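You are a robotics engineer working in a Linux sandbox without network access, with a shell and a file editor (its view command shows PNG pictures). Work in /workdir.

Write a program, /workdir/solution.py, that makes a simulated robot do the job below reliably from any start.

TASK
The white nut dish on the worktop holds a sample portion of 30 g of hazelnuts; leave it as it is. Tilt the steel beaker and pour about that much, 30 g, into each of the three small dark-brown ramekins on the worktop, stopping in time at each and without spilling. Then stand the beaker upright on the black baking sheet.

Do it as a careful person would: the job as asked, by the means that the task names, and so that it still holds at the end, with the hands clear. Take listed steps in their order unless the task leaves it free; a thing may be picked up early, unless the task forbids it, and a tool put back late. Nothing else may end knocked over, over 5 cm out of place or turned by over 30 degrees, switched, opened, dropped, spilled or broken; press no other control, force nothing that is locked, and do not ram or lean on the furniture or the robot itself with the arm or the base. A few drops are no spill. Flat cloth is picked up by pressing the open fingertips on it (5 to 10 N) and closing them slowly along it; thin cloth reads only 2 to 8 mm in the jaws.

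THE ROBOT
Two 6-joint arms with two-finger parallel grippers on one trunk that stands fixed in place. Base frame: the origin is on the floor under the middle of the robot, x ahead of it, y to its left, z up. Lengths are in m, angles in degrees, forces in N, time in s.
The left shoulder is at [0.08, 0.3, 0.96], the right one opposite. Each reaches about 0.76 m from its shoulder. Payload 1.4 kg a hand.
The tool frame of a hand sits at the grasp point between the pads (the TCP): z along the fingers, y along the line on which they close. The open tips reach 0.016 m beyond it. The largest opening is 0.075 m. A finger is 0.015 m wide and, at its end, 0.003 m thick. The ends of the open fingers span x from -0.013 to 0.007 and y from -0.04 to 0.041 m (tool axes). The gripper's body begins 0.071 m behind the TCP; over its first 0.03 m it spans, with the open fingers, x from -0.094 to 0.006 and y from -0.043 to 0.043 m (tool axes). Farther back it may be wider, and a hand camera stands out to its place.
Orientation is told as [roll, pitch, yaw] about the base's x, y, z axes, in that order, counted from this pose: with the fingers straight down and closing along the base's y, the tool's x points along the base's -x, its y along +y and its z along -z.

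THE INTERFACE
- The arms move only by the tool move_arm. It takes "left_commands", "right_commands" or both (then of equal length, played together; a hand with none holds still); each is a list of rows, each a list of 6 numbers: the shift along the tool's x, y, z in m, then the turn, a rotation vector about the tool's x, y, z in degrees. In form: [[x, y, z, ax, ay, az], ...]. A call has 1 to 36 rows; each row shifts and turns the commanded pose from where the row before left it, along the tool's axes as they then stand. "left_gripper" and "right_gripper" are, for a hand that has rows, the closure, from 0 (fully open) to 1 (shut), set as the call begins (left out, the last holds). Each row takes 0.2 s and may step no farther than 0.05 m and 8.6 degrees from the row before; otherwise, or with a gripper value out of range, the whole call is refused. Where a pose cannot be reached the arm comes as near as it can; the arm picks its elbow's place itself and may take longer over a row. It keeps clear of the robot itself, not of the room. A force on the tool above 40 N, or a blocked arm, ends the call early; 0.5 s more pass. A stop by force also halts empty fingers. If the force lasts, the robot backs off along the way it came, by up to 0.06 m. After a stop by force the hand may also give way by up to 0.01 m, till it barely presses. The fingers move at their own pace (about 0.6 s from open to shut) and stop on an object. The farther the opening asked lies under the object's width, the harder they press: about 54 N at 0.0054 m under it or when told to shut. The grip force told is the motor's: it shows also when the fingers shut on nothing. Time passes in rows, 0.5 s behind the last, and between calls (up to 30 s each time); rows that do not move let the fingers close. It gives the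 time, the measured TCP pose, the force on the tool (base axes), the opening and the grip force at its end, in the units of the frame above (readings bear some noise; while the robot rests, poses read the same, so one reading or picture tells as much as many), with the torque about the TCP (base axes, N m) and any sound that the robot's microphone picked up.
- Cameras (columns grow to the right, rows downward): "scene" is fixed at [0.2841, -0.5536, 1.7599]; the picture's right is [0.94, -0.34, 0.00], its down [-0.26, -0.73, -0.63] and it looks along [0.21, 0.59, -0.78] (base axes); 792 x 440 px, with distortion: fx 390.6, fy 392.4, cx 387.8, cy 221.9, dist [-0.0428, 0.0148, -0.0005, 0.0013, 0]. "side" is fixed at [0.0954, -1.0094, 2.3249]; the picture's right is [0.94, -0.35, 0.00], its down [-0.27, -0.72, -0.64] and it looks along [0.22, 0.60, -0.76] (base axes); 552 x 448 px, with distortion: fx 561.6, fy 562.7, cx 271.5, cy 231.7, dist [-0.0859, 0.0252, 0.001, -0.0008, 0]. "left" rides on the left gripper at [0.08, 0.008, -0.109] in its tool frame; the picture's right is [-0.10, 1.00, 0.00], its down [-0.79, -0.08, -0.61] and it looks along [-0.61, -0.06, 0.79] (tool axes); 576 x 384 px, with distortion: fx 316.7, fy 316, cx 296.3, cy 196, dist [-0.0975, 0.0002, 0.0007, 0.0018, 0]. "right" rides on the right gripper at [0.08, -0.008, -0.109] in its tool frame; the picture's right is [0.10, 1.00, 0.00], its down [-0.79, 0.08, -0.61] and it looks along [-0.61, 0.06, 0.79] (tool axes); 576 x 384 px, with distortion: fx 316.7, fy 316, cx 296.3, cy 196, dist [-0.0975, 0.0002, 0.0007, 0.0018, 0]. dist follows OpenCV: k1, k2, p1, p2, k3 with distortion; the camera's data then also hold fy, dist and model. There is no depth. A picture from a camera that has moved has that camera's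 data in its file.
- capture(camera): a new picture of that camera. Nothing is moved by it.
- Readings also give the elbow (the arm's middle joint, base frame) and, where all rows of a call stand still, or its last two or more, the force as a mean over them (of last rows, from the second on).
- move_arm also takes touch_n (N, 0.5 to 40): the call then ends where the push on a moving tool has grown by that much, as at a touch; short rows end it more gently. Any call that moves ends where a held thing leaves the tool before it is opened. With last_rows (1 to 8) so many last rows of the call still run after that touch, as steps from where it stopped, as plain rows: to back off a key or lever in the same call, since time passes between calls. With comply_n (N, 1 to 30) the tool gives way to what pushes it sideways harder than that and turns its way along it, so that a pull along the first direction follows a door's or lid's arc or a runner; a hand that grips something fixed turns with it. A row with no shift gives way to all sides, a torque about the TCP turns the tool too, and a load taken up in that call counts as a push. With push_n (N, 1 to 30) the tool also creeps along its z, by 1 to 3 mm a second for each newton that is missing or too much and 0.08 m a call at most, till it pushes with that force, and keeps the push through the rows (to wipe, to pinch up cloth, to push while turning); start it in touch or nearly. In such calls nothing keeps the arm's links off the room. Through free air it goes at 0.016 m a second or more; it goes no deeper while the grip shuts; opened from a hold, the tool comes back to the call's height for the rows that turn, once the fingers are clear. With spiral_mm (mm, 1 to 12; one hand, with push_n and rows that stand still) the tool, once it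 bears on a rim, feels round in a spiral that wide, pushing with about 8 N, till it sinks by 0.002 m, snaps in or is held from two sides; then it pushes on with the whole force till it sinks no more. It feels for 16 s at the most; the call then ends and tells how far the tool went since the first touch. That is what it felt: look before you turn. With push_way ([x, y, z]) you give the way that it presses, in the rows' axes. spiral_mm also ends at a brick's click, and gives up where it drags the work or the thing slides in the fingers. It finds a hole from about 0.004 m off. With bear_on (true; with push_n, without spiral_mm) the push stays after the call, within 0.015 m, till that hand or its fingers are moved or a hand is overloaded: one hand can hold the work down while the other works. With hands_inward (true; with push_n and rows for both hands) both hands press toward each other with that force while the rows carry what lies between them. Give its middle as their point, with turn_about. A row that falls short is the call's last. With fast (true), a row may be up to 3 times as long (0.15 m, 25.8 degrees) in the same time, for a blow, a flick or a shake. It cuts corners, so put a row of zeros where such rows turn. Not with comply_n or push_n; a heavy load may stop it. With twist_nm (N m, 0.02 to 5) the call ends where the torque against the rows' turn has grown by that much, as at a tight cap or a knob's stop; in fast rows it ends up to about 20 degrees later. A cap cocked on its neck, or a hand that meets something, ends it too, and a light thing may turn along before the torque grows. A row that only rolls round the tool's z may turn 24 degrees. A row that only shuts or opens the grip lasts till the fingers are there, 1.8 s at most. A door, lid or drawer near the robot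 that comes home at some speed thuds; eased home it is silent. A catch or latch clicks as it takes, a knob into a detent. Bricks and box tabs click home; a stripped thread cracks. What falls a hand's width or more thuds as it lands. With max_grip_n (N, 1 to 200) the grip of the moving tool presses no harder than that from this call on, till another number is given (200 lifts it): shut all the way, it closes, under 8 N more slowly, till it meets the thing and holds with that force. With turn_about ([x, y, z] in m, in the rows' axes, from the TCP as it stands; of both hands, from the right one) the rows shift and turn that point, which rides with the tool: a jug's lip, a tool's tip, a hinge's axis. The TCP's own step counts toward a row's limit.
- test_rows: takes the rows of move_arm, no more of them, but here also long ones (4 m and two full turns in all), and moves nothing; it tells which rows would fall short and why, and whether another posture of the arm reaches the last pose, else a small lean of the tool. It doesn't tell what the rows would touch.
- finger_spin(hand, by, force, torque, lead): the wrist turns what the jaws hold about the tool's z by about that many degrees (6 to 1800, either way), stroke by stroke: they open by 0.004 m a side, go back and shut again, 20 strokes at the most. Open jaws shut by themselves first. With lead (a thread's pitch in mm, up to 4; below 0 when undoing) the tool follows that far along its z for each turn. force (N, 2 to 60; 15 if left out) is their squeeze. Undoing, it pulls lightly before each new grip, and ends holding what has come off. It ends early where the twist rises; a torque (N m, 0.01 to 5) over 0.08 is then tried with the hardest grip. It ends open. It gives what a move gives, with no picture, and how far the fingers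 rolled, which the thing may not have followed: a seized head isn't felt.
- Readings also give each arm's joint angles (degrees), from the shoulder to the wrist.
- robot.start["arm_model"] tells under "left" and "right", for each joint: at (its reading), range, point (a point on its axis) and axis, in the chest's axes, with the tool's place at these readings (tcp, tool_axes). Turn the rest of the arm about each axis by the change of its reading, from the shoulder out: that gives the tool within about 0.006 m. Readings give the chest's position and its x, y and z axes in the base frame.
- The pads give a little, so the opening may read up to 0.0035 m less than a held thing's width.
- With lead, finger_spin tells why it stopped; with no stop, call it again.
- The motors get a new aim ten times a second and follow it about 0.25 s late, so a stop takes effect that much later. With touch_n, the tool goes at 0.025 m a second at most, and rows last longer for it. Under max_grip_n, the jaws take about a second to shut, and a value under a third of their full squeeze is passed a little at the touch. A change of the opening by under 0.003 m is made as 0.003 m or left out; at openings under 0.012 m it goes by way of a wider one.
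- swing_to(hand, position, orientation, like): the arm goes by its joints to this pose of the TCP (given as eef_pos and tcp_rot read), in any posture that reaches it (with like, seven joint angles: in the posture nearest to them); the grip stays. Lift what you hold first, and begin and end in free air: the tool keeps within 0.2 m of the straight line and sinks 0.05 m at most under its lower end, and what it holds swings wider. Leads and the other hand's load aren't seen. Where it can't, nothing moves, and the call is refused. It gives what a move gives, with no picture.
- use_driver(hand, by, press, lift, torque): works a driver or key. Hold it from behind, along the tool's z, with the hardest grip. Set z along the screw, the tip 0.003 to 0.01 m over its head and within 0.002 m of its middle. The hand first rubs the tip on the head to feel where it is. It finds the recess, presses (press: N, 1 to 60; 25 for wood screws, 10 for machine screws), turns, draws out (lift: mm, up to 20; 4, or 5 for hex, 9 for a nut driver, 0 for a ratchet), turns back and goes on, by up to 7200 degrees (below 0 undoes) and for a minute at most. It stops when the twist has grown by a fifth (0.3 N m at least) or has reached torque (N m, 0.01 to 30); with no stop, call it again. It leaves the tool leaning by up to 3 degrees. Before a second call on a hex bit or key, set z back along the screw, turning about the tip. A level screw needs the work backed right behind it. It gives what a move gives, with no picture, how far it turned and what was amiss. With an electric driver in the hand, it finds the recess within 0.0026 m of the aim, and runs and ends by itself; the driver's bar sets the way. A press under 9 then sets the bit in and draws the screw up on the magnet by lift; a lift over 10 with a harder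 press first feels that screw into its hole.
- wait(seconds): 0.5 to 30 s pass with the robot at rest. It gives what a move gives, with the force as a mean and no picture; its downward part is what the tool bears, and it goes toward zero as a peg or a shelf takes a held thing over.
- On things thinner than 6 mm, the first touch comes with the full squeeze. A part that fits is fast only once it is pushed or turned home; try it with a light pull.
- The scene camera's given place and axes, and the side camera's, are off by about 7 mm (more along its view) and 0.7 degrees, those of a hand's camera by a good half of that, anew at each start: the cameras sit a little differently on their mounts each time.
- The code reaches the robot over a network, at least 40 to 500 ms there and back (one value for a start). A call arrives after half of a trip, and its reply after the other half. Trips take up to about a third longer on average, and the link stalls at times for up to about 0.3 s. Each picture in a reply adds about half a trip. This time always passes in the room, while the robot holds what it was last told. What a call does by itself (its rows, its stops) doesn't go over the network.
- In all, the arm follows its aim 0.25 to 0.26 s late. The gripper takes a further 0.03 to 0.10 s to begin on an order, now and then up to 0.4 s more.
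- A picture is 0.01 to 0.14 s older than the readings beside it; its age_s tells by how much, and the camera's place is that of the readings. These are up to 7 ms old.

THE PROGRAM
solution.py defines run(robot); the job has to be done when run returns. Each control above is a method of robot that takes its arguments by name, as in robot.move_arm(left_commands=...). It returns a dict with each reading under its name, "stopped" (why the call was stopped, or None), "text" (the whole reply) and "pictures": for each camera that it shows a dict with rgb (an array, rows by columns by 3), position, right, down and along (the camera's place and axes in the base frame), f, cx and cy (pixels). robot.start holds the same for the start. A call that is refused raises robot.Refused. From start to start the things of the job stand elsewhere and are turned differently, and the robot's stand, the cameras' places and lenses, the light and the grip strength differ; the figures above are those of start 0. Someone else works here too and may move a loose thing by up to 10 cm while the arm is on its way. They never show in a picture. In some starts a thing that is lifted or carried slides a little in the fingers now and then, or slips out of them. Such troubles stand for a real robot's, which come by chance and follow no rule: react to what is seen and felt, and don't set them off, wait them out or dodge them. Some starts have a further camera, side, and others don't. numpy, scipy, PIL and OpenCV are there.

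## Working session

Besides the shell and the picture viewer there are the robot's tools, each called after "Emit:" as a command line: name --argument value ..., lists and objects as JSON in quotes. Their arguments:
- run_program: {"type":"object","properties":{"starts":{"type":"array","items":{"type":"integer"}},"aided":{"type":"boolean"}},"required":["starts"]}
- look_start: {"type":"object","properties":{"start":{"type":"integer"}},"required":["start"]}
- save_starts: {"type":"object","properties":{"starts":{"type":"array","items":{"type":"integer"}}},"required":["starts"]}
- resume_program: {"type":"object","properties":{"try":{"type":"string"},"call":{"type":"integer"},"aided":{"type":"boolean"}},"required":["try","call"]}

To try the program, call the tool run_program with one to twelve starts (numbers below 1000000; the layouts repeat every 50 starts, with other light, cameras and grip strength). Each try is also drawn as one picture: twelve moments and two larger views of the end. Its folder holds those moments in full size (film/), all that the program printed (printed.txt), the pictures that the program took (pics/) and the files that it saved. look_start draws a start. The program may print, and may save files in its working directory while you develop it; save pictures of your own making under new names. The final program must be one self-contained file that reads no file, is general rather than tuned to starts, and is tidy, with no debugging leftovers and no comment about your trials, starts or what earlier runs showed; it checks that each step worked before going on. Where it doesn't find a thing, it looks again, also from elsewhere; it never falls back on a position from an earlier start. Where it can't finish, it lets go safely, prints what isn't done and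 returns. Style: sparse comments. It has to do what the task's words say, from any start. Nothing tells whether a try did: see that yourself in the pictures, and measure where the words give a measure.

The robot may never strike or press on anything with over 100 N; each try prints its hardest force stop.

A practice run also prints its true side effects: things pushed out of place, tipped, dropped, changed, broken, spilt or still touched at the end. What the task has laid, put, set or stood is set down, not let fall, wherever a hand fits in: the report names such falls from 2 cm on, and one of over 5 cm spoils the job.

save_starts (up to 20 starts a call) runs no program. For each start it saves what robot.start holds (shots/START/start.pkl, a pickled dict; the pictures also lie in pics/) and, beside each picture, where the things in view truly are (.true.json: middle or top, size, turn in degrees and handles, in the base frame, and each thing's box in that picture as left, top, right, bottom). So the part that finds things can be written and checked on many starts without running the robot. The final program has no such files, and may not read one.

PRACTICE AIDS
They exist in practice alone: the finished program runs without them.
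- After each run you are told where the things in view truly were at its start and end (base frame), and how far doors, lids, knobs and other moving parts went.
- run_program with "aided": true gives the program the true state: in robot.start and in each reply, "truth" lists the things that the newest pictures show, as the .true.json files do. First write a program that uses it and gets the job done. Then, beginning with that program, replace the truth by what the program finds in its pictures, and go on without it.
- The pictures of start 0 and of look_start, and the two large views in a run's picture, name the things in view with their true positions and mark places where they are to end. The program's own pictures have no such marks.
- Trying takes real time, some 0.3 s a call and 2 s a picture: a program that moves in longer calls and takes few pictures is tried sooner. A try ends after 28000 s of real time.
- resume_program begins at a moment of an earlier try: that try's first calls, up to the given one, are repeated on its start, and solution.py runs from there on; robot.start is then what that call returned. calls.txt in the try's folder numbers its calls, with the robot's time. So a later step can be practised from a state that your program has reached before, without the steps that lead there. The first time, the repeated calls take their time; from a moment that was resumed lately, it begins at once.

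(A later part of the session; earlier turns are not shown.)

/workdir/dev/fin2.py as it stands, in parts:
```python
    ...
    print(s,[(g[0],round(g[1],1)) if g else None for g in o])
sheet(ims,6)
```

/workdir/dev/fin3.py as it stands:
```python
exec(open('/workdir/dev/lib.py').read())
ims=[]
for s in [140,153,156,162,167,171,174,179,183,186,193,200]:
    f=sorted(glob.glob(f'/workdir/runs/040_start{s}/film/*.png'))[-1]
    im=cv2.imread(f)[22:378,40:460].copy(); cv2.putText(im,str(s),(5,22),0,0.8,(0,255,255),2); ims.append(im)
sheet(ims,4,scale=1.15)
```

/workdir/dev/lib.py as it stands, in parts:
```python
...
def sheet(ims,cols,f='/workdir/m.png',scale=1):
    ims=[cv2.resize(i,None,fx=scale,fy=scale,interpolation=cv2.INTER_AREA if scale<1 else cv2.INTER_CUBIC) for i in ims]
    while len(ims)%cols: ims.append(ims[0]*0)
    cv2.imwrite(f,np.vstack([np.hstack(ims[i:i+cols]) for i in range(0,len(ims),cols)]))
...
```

Emit:
run_program --starts '[205,213,219,222,227,231,238,244,247,252]' --aided false

```text
start 205: the program ran to its end; ended at 533 s after 316 calls; force stops 0; side effects: none; picture: runs/042_start205/film.png
truly, at the start (base frame, m): steel beaker middle [0.767, -0.083, 0.983], turned 59.0 degrees; ramekin middle [0.516, 0.029, 0.941], turned -121.0 degrees; ramekin middle [0.59, 0.241, 0.941], turned 123.0 degrees; ramekin middle [0.721, 0.112, 0.941], turned 69.0 degrees; small baking sheet middle [0.714, -0.336, 0.93], turned 154.0 degrees; food box cupboard drawer middle [0.7, -0.265, 0.793], slid to 0.0 (shut 0.0, open 0.41); bowl cupboard drawer middle [0.699, 0.25, 0.792], slid to 0.0 (shut 0.0, open 0.41)
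truly, at the end (base frame, m): steel beaker middle [0.713, -0.329, 0.988], turned 90.0 degrees; ramekin middle [0.516, 0.029, 0.941], turned -121.0 degrees; ramekin middle [0.59, 0.241, 0.941], turned 123.0 degrees; ramekin middle [0.721, 0.112, 0.941], turned 69.0 degrees; small baking sheet middle [0.714, -0.336, 0.93], turned 154.0 degrees
truly, parts that move: food box cupboard drawer slides from 0 (shut) to 410 (open) mm: 0 at the start, 0 to 0 on the way, 0 at the end; bowl cupboard drawer slides from 0 (shut) to 410 (open) mm: 0 at the start, 0 to 0 on the way, 0 at the end; front right hob knob turns from 0 (shut) to 240 (open) degrees: -0 at the start, -0 to -0 on the way, -0 at the end; switch turns from 0 (shut) to 14 (open) degrees: 0 at the start, 0 to 0 on the way, 0 at the end; lid turns from 0 (shut) to 82 (open) degrees: -0 at the start, -0 to -0 on the way, -0 at the end
Estimated portions: 28 g, 30 g, 30 g

start 213: the program ran to its end; ended at 553 s after 329 calls; force stops 0; side effects: none; picture: runs/042_start213/film.png
truly, at the start (base frame, m): steel beaker middle [0.8, -0.069, 0.983], turned 2.0 degrees; ramekin middle [0.529, 0.049, 0.941], turned 140.0 degrees; ramekin middle [0.556, 0.206, 0.941], turned -84.0 degrees; ramekin middle [0.707, 0.094, 0.941], turned 0.0 degrees; small baking sheet middle [0.682, -0.356, 0.93], turned 78.0 degrees; food box cupboard drawer middle [0.7, -0.265, 0.793], slid to 0.0 (shut 0.0, open 0.41); bowl cupboard drawer middle [0.699, 0.25, 0.792], slid to 0.0 (shut 0.0, open 0.41)
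truly, at the end (base frame, m): steel beaker middle [0.682, -0.368, 0.988], turned 40.0 degrees; ramekin middle [0.526, 0.05, 0.941], turned 141.0 degrees; ramekin middle [0.556, 0.206, 0.941], turned -84.0 degrees; ramekin middle [0.707, 0.094, 0.941], turned 0.0 degrees; small baking sheet middle [0.682, -0.356, 0.93], turned 78.0 degrees
truly, parts that move: food box cupboard drawer slides from 0 (shut) to 410 (open) mm: 0 at the start, 0 to 0 on the way, 0 at the end; bowl cupboard drawer slides from 0 (shut) to 410 (open) mm: 0 at the start, 0 to 0 on the way, 0 at the end; switch turns from 0 (shut) to 14 (open) degrees: 0 at the start, 0 to 0 on the way, 0 at the end; lid turns from 0 (shut) to 82 (open) degrees: -0 at the start, -0 to -0 on the way, -0 at the end; lid turns from 0 (shut) to 82 (open) degrees: -0 at the start, -0 to -0 on the way, -0 at the end
Looking again: the right arm was stopped: stopped in row 6 (right hand): the held thing left the tool; the commanded pose is now the measured one.
Estimated portions: 32 g, 29 g, 28 g

start 219: the program ran to its end; ended at 333 s after 172 calls; force stops 0; side effects: none; picture: runs/042_start219/film.png
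truly, at the start (base frame, m): steel beaker middle [0.713, -0.112, 0.983], turned 78.0 degrees; ramekin middle [0.522, 0.018, 0.941], turned -132.0 degrees; ramekin middle [0.624, 0.244, 0.941], turned 18.0 degrees; ramekin middle [0.659, 0.105, 0.941], turned 175.0 degrees; small baking sheet middle [0.651, -0.32, 0.929], turned 7.0 degrees; food box cupboard drawer middle [0.7, -0.265, 0.793], slid to 0.0 (shut 0.0, open 0.41); bowl cupboard drawer middle [0.699, 0.25, 0.792], slid to 0.0 (shut 0.0, open 0.41)
truly, at the end (base frame, m): steel beaker middle [0.666, -0.306, 0.987], turned 61.0 degrees; ramekin middle [0.522, 0.018, 0.941], turned -132.0 degrees; ramekin middle [0.624, 0.244, 0.941], turned 18.0 degrees; ramekin middle [0.659, 0.105, 0.941], turned 175.0 degrees; small baking sheet middle [0.651, -0.32, 0.929], turned 7.0 degrees
truly, parts that move: food box cupboard drawer slides from 0 (shut) to 410 (open) mm: 0 at the start, 0 to 0 on the way, 0 at the end; bowl cupboard drawer slides from 0 (shut) to 410 (open) mm: 0 at the start, 0 to 0 on the way, 0 at the end; switch turns from 0 (shut) to 14 (open) degrees: 0 at the start, 0 to 0 on the way, 0 at the end; lid turns from 0 (shut) to 82 (open) degrees: -0 at the start, -0 to -0 on the way, -0 at the end
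Estimated portions: 31 g, 29 g, 29 g

start 222: the program ran to its end; ended at 568 s after 306 calls; force stops 0; side effects: none; picture: runs/042_start222/film.png
truly, at the start (base frame, m): steel beaker middle [0.681, -0.069, 0.983], turned -28.0 degrees; ramekin middle [0.485, 0.091, 0.941], turned 23.0 degrees; ramekin middle [0.503, 0.297, 0.941], turned 80.0 degrees; ramekin middle [0.621, 0.154, 0.941], turned -120.0 degrees; small baking sheet middle [0.614, -0.307, 0.929], turned -177.0 degrees; bowl cupboard drawer middle [0.599, 0.3, 0.792], slid to 0.0 (shut 0.0, open 0.41); food box cupboard drawer middle [0.6, -0.215, 0.793], slid to 0.0 (shut 0.0, open 0.41); front right hob knob middle [0.391, 0.71, 0.805], turned to -0.0 degrees (shut 0.0, open 240.0)
truly, at the end (base frame, m): steel beaker middle [0.633, -0.302, 0.987], turned -87.0 degrees; ramekin middle [0.485, 0.091, 0.941], turned 23.0 degrees; ramekin middle [0.503, 0.297, 0.941], turned 80.0 degrees; ramekin middle [0.621, 0.154, 0.941], turned -120.0 degrees; small baking sheet middle [0.614, -0.307, 0.929], turned -177.0 degrees; bowl cupboard drawer middle [0.599, 0.3, 0.792], slid to 0.0 (shut 0.0, open 0.41); food box cupboard drawer middle [0.6, -0.215, 0.793], slid to 0.0 (shut 0.0, open 0.41); front right hob knob middle [0.391, 0.71, 0.805], turned to -0.0 degrees (shut 0.0, open 240.0)
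truly, parts that move: bowl cupboard drawer slides from 0 (shut) to 410 (open) mm: 0 at the start, 0 to 0 on the way, 0 at the end; food box cupboard drawer slides from 0 (shut) to 410 (open) mm: 0 at the start, 0 to 0 on the way, 0 at the end; front right hob knob turns from 0 (shut) to 240 (open) degrees: -0 at the start, -0 to -0 on the way, -0 at the end; switch turns from 0 (shut) to 14 (open) degrees: 0 at the start, 0 to 0 on the way, 0 at the end; lid turns from 0 (shut) to 82 (open) degrees: -0 at the start, -0 to -0 on the way, -0 at the end
Estimated portions: 30 g, 32 g, 29 g

start 227: the program ran to its end; ended at 264 s after 123 calls; force stops 0; side effects: none; picture: runs/042_start227/film.png
truly, at the start (base frame, m): steel beaker middle [0.584, -0.157, 0.983], turned -6.0 degrees; ramekin middle [0.434, -0.027, 0.941], turned 128.0 degrees; ramekin middle [0.434, 0.167, 0.941], turned -110.0 degrees; ramekin middle [0.556, 0.107, 0.941], turned -91.0 degrees; small baking sheet middle [0.514, -0.34, 0.929], turned -2.0 degrees; bowl cupboard drawer middle [0.549, 0.25, 0.792], slid to 0.0 (shut 0.0, open 0.41); front right hob knob middle [0.341, 0.66, 0.805], turned to -0.0 degrees (shut 0.0, open 240.0); food box cupboard drawer middle [0.55, -0.265, 0.793], slid to 0.0 (shut 0.0, open 0.41)
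truly, at the end (base frame, m): steel beaker middle [0.513, -0.353, 0.987], turned -28.0 degrees; ramekin middle [0.434, -0.027, 0.941], turned 128.0 degrees; ramekin middle [0.434, 0.167, 0.941], turned -110.0 degrees; ramekin middle [0.556, 0.107, 0.941], turned -91.0 degrees; small baking sheet middle [0.514, -0.34, 0.929], turned -2.0 degrees; front right hob knob middle [0.341, 0.66, 0.805], turned to -0.0 degrees (shut 0.0, open 240.0); food box cupboard drawer middle [0.55, -0.265, 0.793], slid to 0.0 (shut 0.0, open 0.41); bowl cupboard drawer middle [0.549, 0.25, 0.792], slid to 0.0 (shut 0.0, open 0.41)
truly, parts that move: bowl cupboard drawer slides from 0 (shut) to 410 (open) mm: 0 at the start, 0 to 0 on the way, 0 at the end; front right hob knob turns from 0 (shut) to 240 (open) degrees: -0 at the start, -0 to -0 on the way, -0 at the end; food box cupboard drawer slides from 0 (shut) to 410 (open) mm: 0 at the start, 0 to 0 on the way, 0 at the end; back right hob knob turns from 0 (shut) to 240 (open) degrees: -0 at the start, -0 to -0 on the way, -0 at the end; switch turns from 0 (shut) to 14 (open) degrees: 0 at the start, 0 to 0 on the way, 0 at the end; lid turns from 0 (shut) to 82 (open) degrees: -0 at the start, -0 to -0 on the way, -0 at the end
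Estimated portions: 29 g, 29 g, 31 g

start 231: the program ran to its end; ended at 654 s after 334 calls; force stops 0; side effects: none; picture: runs/042_start231/film.png
truly, at the start (base frame, m): steel beaker middle [0.761, -0.003, 0.983], turned 165.0 degrees; ramekin middle [0.562, 0.078, 0.941], turned 176.0 degrees; ramekin middle [0.583, 0.246, 0.941], turned 104.0 degrees; ramekin middle [0.709, 0.163, 0.941], turned -75.0 degrees; small baking sheet middle [0.664, -0.249, 0.929], turned -52.0 degrees; bowl cupboard drawer middle [0.749, 0.3, 0.792], slid to 0.0 (shut 0.0, open 0.41); food box cupboard drawer middle [0.75, -0.215, 0.793], slid to 0.0 (shut 0.0, open 0.41)
truly, at the end (base frame, m): steel beaker middle [0.674, -0.244, 0.987], turned 133.0 degrees; ramekin middle [0.562, 0.078, 0.941], turned 176.0 degrees; ramekin middle [0.583, 0.246, 0.941], turned 104.0 degrees; ramekin middle [0.709, 0.163, 0.941], turned -75.0 degrees; small baking sheet middle [0.664, -0.249, 0.929], turned -53.0 degrees
truly, parts that move: bowl cupboard drawer slides from 0 (shut) to 410 (open) mm: 0 at the start, 0 to 0 on the way, 0 at the end; food box cupboard drawer slides from 0 (shut) to 410 (open) mm: 0 at the start, 0 to 0 on the way, 0 at the end; switch turns from 0 (shut) to 14 (open) degrees: 0 at the start, 0 to 0 on the way, 0 at the end; lid turns from 0 (shut) to 82 (open) degrees: -0 at the start, -0 to -0 on the way, -0 at the end
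Estimated portions: 31 g, 28 g, 31 g

start 238: the program ran to its end; ended at 457 s after 234 calls; force stops 0; side effects: none; picture: runs/042_start238/film.png
truly, at the start (base frame, m): steel beaker middle [0.662, -0.103, 0.983], turned 0.0 degrees; ramekin middle [0.535, -0.03, 0.941], turned -5.0 degrees; ramekin middle [0.495, 0.224, 0.941], turned -17.0 degrees; ramekin middle [0.612, 0.091, 0.941], turned 4.0 degrees; small baking sheet middle [0.507, -0.354, 0.93], turned 154.0 degrees; food box cupboard drawer middle [0.6, -0.265, 0.793], slid to 0.0 (shut 0.0, open 0.41); bowl cupboard drawer middle [0.599, 0.25, 0.792], slid to 0.0 (shut 0.0, open 0.41)
truly, at the end (base frame, m): steel beaker middle [0.525, -0.359, 0.988], turned -30.0 degrees; ramekin middle [0.533, -0.031, 0.941], turned -6.0 degrees; ramekin middle [0.492, 0.223, 0.941], turned -18.0 degrees; ramekin middle [0.612, 0.091, 0.941], turned 4.0 degrees; small baking sheet middle [0.507, -0.354, 0.93], turned 154.0 degrees; food box cupboard drawer middle [0.6, -0.265, 0.793], slid to 0.0 (shut 0.0, open 0.41); bowl cupboard drawer middle [0.599, 0.25, 0.792], slid to 0.0 (shut 0.0, open 0.41)
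truly, parts that move: food box cupboard drawer slides from 0 (shut) to 410 (open) mm: 0 at the start, 0 to 0 on the way, 0 at the end; bowl cupboard drawer slides from 0 (shut) to 410 (open) mm: 0 at the start, 0 to 0 on the way, 0 at the end; switch turns from 0 (shut) to 14 (open) degrees: 0 at the start, 0 to 0 on the way, 0 at the end; lid turns from 0 (shut) to 82 (open) degrees: -0 at the start, -0 to -0 on the way, -0 at the end; lid turns from 0 (shut) to 82 (open) degrees: -0 at the start, -0 to -0 on the way, -0 at the end
Estimated portions: 30 g, 33 g, 33 g

start 244: the program ran to its end; ended at 773 s after 358 calls; force stops 0; side effects: none; picture: runs/042_start244/film.png
truly, at the start (base frame, m): steel beaker middle [0.638, -0.094, 0.983], turned 110.0 degrees; ramekin middle [0.482, 0.056, 0.941], turned -88.0 degrees; ramekin middle [0.45, 0.239, 0.941], turned -33.0 degrees; ramekin middle [0.628, 0.083, 0.941], turned -103.0 degrees; small baking sheet middle [0.519, -0.355, 0.93], turned 74.0 degrees; food box cupboard drawer middle [0.6, -0.265, 0.793], slid to 0.0 (shut 0.0, open 0.41); bowl cupboard drawer middle [0.599, 0.25, 0.792], slid to 0.0 (shut 0.0, open 0.41); front right hob knob middle [0.391, 0.66, 0.805], turned to -0.0 degrees (shut 0.0, open 240.0)
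truly, at the end (base frame, m): steel beaker middle [0.519, -0.362, 0.988], turned 62.0 degrees; ramekin middle [0.482, 0.056, 0.941], turned -88.0 degrees; ramekin middle [0.45, 0.239, 0.941], turned -33.0 degrees; ramekin middle [0.628, 0.083, 0.941], turned -103.0 degrees; small baking sheet middle [0.519, -0.355, 0.93], turned 74.0 degrees; front right hob knob middle [0.391, 0.66, 0.805], turned to -0.0 degrees (shut 0.0, open 240.0); food box cupboard drawer middle [0.6, -0.265, 0.793], slid to 0.0 (shut 0.0, open 0.41); bowl cupboard drawer middle [0.599, 0.25, 0.792], slid to 0.0 (shut 0.0, open 0.41)
truly, parts that move: food box cupboard drawer slides from 0 (shut) to 410 (open) mm: 0 at the start, 0 to 0 on the way, 0 at the end; bowl cupboard drawer slides from 0 (shut) to 410 (open) mm: 0 at the start, 0 to 0 on the way, 0 at the end; front right hob knob turns from 0 (shut) to 240 (open) degrees: -0 at the start, -0 to -0 on the way, -0 at the end; switch turns from 0 (shut) to 14 (open) degrees: 0 at the start, 0 to 0 on the way, 0 at the end; lid turns from 0 (shut) to 82 (open) degrees: -0 at the start, -0 to -0 on the way, -0 at the end
Estimated portions: 32 g, 28 g, 30 g

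start 247: the program ran to its end; ended at 416 s after 217 calls; force stops 0; side effects: none; picture: runs/042_start247/film.png
truly, at the start (base frame, m): steel beaker middle [0.66, -0.008, 0.983], turned -101.0 degrees; ramekin middle [0.501, 0.013, 0.941], turned -103.0 degrees; ramekin middle [0.448, 0.216, 0.941], turned 132.0 degrees; ramekin middle [0.62, 0.12, 0.941], turned 0.0 degrees; small baking sheet middle [0.51, -0.217, 0.929], turned 99.0 degrees; bowl cupboard drawer middle [0.599, 0.3, 0.792], slid to 0.0 (shut 0.0, open 0.41); food box cupboard drawer middle [0.6, -0.215, 0.793], slid to 0.0 (shut 0.0, open 0.41)
truly, at the end (base frame, m): steel beaker middle [0.523, -0.219, 0.987], turned -55.0 degrees; ramekin middle [0.501, 0.013, 0.941], turned -103.0 degrees; ramekin middle [0.448, 0.216, 0.941], turned 132.0 degrees; ramekin middle [0.62, 0.12, 0.941], turned -1.0 degrees; small baking sheet middle [0.51, -0.217, 0.929], turned 99.0 degrees; bowl cupboard drawer middle [0.599, 0.3, 0.792], slid to 0.0 (shut 0.0, open 0.41); food box cupboard drawer middle [0.6, -0.215, 0.793], slid to 0.0 (shut 0.0, open 0.41)
truly, parts that move: bowl cupboard drawer slides from 0 (shut) to 410 (open) mm: 0 at the start, 0 to 0 on the way, 0 at the end; food box cupboard drawer slides from 0 (shut) to 410 (open) mm: 0 at the start, 0 to 0 on the way, 0 at the end; lid turns from 0 (shut) to 82 (open) degrees: -0 at the start, -0 to -0 on the way, -0 at the end; switch turns from 0 (shut) to 14 (open) degrees: 0 at the start, 0 to 0 on the way, 0 at the end; lid turns from 0 (shut) to 82 (open) degrees: -0 at the start, -0 to -0 on the way, -0 at the end
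Looking again: the right arm was stopped: stopped in row 6 (right hand): the held thing left the tool; the commanded pose is now the measured one.
Looking again: the right arm was stopped: stopped in row 5 (right hand): the held thing left the tool; the commanded pose is now the measured one.
Estimated portions: 29 g, 28 g, 34 g

start 252: the program ran to its end; ended at 339 s after 188 calls; force stops 0; side effects: none; picture: runs/042_start252/film.png
truly, at the start (base frame, m): steel beaker middle [0.716, -0.059, 0.983], turned 11.0 degrees; ramekin middle [0.507, 0.154, 0.941], turned 179.0 degrees; ramekin middle [0.669, 0.316, 0.941], turned -58.0 degrees; ramekin middle [0.733, 0.193, 0.941], turned 96.0 degrees; small baking sheet middle [0.618, -0.251, 0.93], turned 164.0 degrees; bowl cupboard drawer middle [0.699, 0.35, 0.792], slid to 0.0 (shut 0.0, open 0.41); food box cupboard drawer middle [0.7, -0.165, 0.793], slid to 0.0 (shut 0.0, open 0.41)
truly, at the end (base frame, m): steel beaker middle [0.622, -0.234, 0.987], turned 48.0 degrees; ramekin middle [0.507, 0.154, 0.941], turned 179.0 degrees; ramekin middle [0.669, 0.316, 0.941], turned -58.0 degrees; ramekin middle [0.733, 0.193, 0.941], turned 96.0 degrees; small baking sheet middle [0.618, -0.251, 0.93], turned 164.0 degrees
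truly, parts that move: bowl cupboard drawer slides from 0 (shut) to 410 (open) mm: 0 at the start, 0 to 0 on the way, 0 at the end; food box cupboard drawer slides from 0 (shut) to 410 (open) mm: 0 at the start, 0 to 0 on the way, 0 at the end; switch turns from 0 (shut) to 14 (open) degrees: 0 at the start, 0 to 0 on the way, 0 at the end; lid turns from 0 (shut) to 82 (open) degrees: -0 at the start, -0 to -0 on the way, -0 at the end
Estimated portions: 30 g, 29 g, 31 g
```

```bash
cd /workdir && python - <<'E'
import re
s=open('dev/fin2.py').read()
R='''R={205:[(0.516,0.029),(0.59,0.241),(0.721,0.112)],213:[(0.529,0.049),(0.556,0.206),(0.707,0.094)],219:[(0.522,0.018),(0.624,0.244),(0.659,0.105)],222:[(0.485,0.091),(0.503,0.297),(0.621,0.154)],227:[(0.434,-0.027),(0.434,0.167),(0.556,0.107)],231:[(0.562,0.078),(0.583,0.246),(0.709,0.163)],238:[(0.535,-0.03),(0.495,0.224),(0.612,0.091)],244:[(0.482,0.056),(0.45,0.239),(0.628,0.083)],247:[(0.501,0.013),(0.448,0.216),(0.62,0.12)],252:[(0.507,0.154),(0.669,0.316),(0.733,0.193)]}
def job'''
s=re.sub(r'R=\{.*?\ndef job',lambda m:R,s,flags=re.S).replace('040_start','042_start').replace('sheet(ims,6)',"sheet(ims,6,f='/workdir/m2.png')")
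open('dev/fin5.py','w').write(s)
s=open('dev/fin3.py').read().replace('040_start','042_start').replace('[140,153,156,162,167,171,174,179,183,186,193,200]','[205,213,219,222,227,231,238,244,247,252]').replace('40:460','100:520')
open('dev/fin6.py','w').write(s)
E
timeout 60 python dev/fin5.py; timeout 30 python dev/fin6.py; for s in 213 247; do grep -B3 "wait" runs/042_start$s/calls.txt | tr '\n' ';'; echo; done; cmp solution.py runs/042_start205/solution.py && echo "solution.py is the tried one"
```

```text
205 [('090_right', 28.9), ('247_left', 29.8), ('311_left', 31.3)]
213 [('287_left', 28.4), ('246_left', 31.8), ('304_left', 28.0)]
219 [('071_right', 30.3), ('165_left', 30.0), ('137_left', 29.7)]
222 [('242_left', 29.7), ('308_left', 32.2), ('159_left', 28.1)]
227 [('137_right', 29.2), ('107_right', 29.1), ('066_right', 28.0)]
231 [('272_left', 28.6), ('333_left', 31.2), ('128_left', 32.5)]
238 [('192_right', 33.0), ('217_right', 32.4), ('259_right', 32.2)]
244 [('218_right', 27.1), ('335_right', 32.2), ('391_right', 30.5)]
247 [('239_right', 27.1), ('173_right', 29.1), ('086_right', 30.6)]
252 [('147_left', 29.6), ('178_left', 29.0), ('129_left', 30.9)]
288 488.4 s move_arm;289 490.1 s move_arm;290 492.6 s move_arm;291 493.8 s wait;
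13 21.2 s move_arm;14 22.9 s move_arm;15 25.3 s move_arm;16 26.6 s wait;--;95 182.6 s move_arm;96 182.8 s capture;97 186.2 s move_arm;98 187.4 s wait;
solution.py is the tried one
```

View /workdir/m.png

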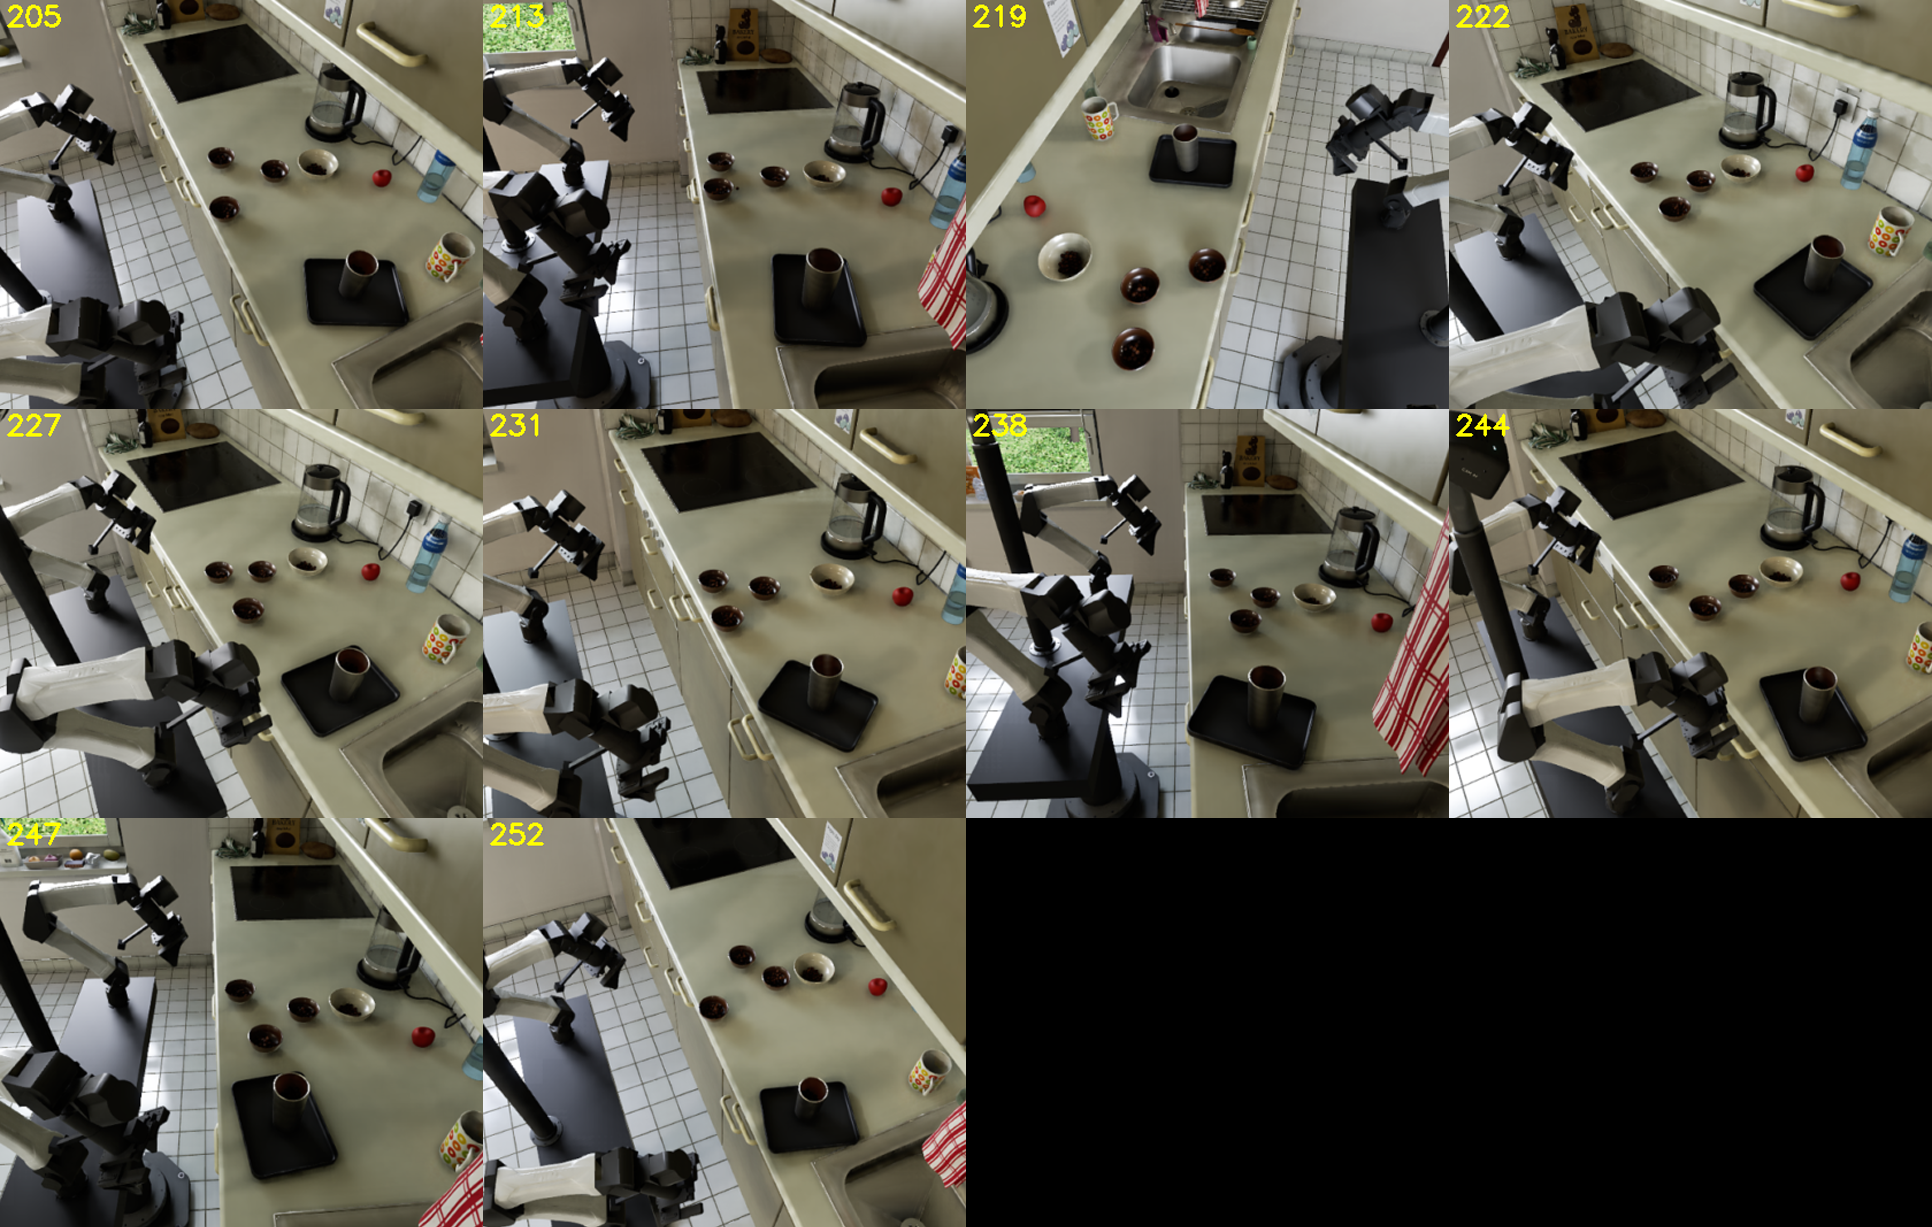

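View /workdir/m2.png

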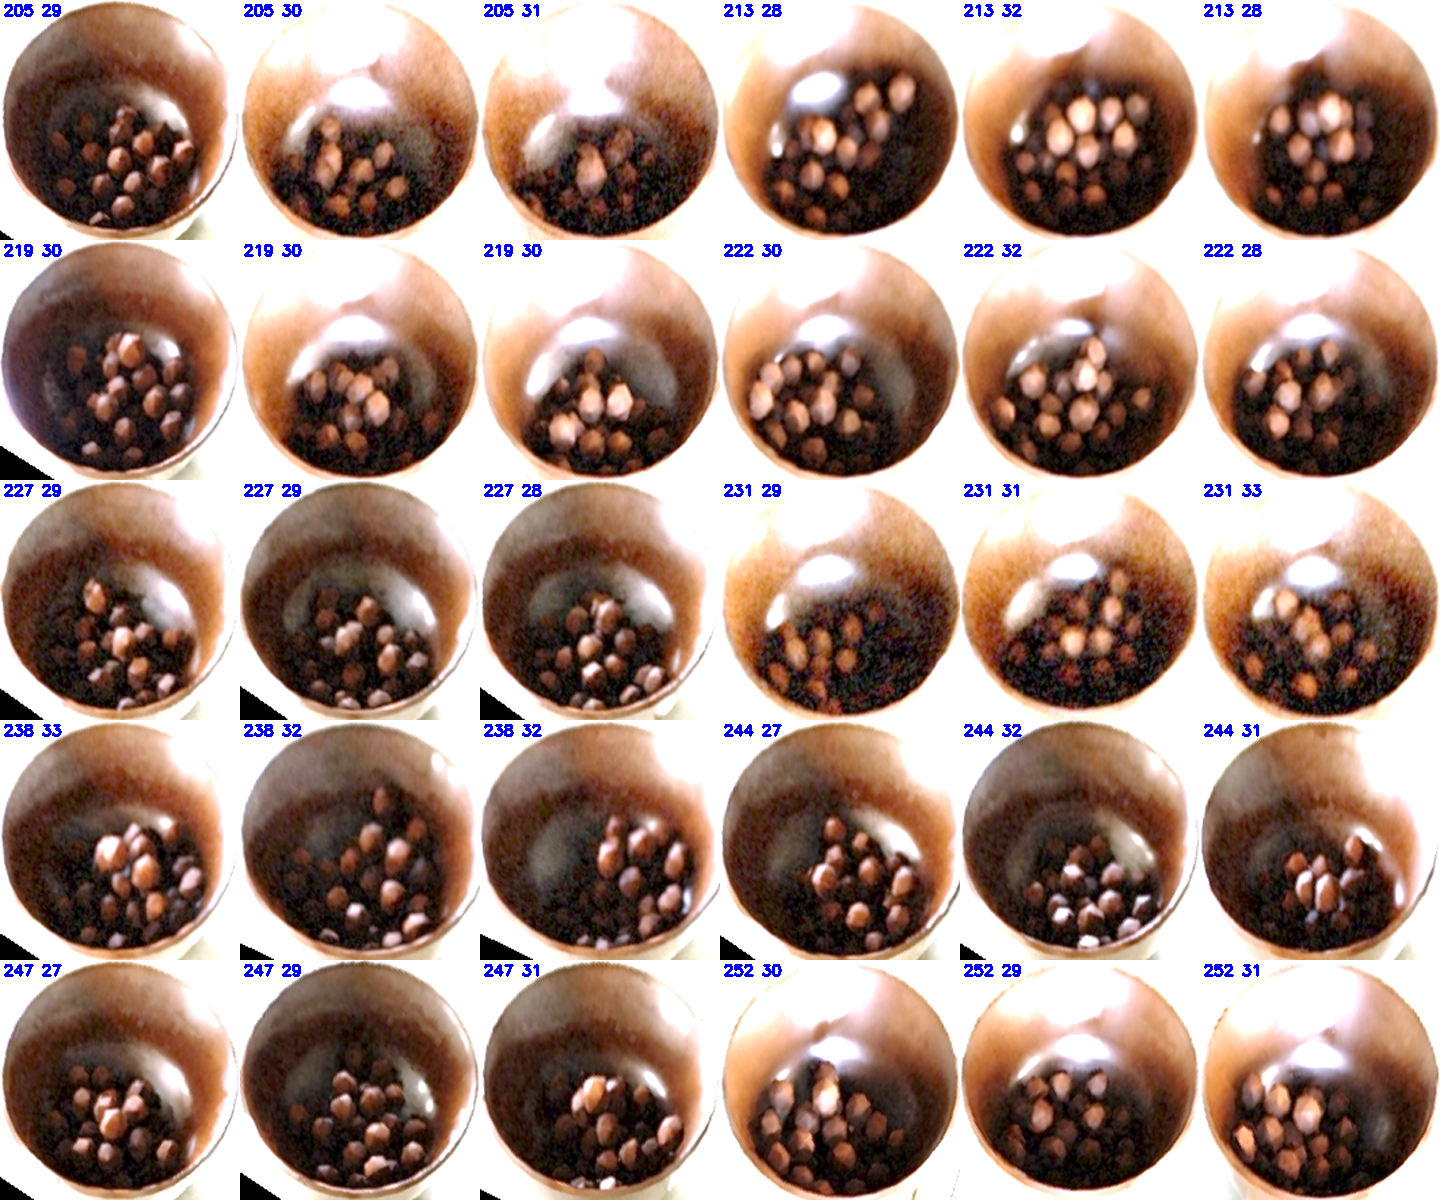

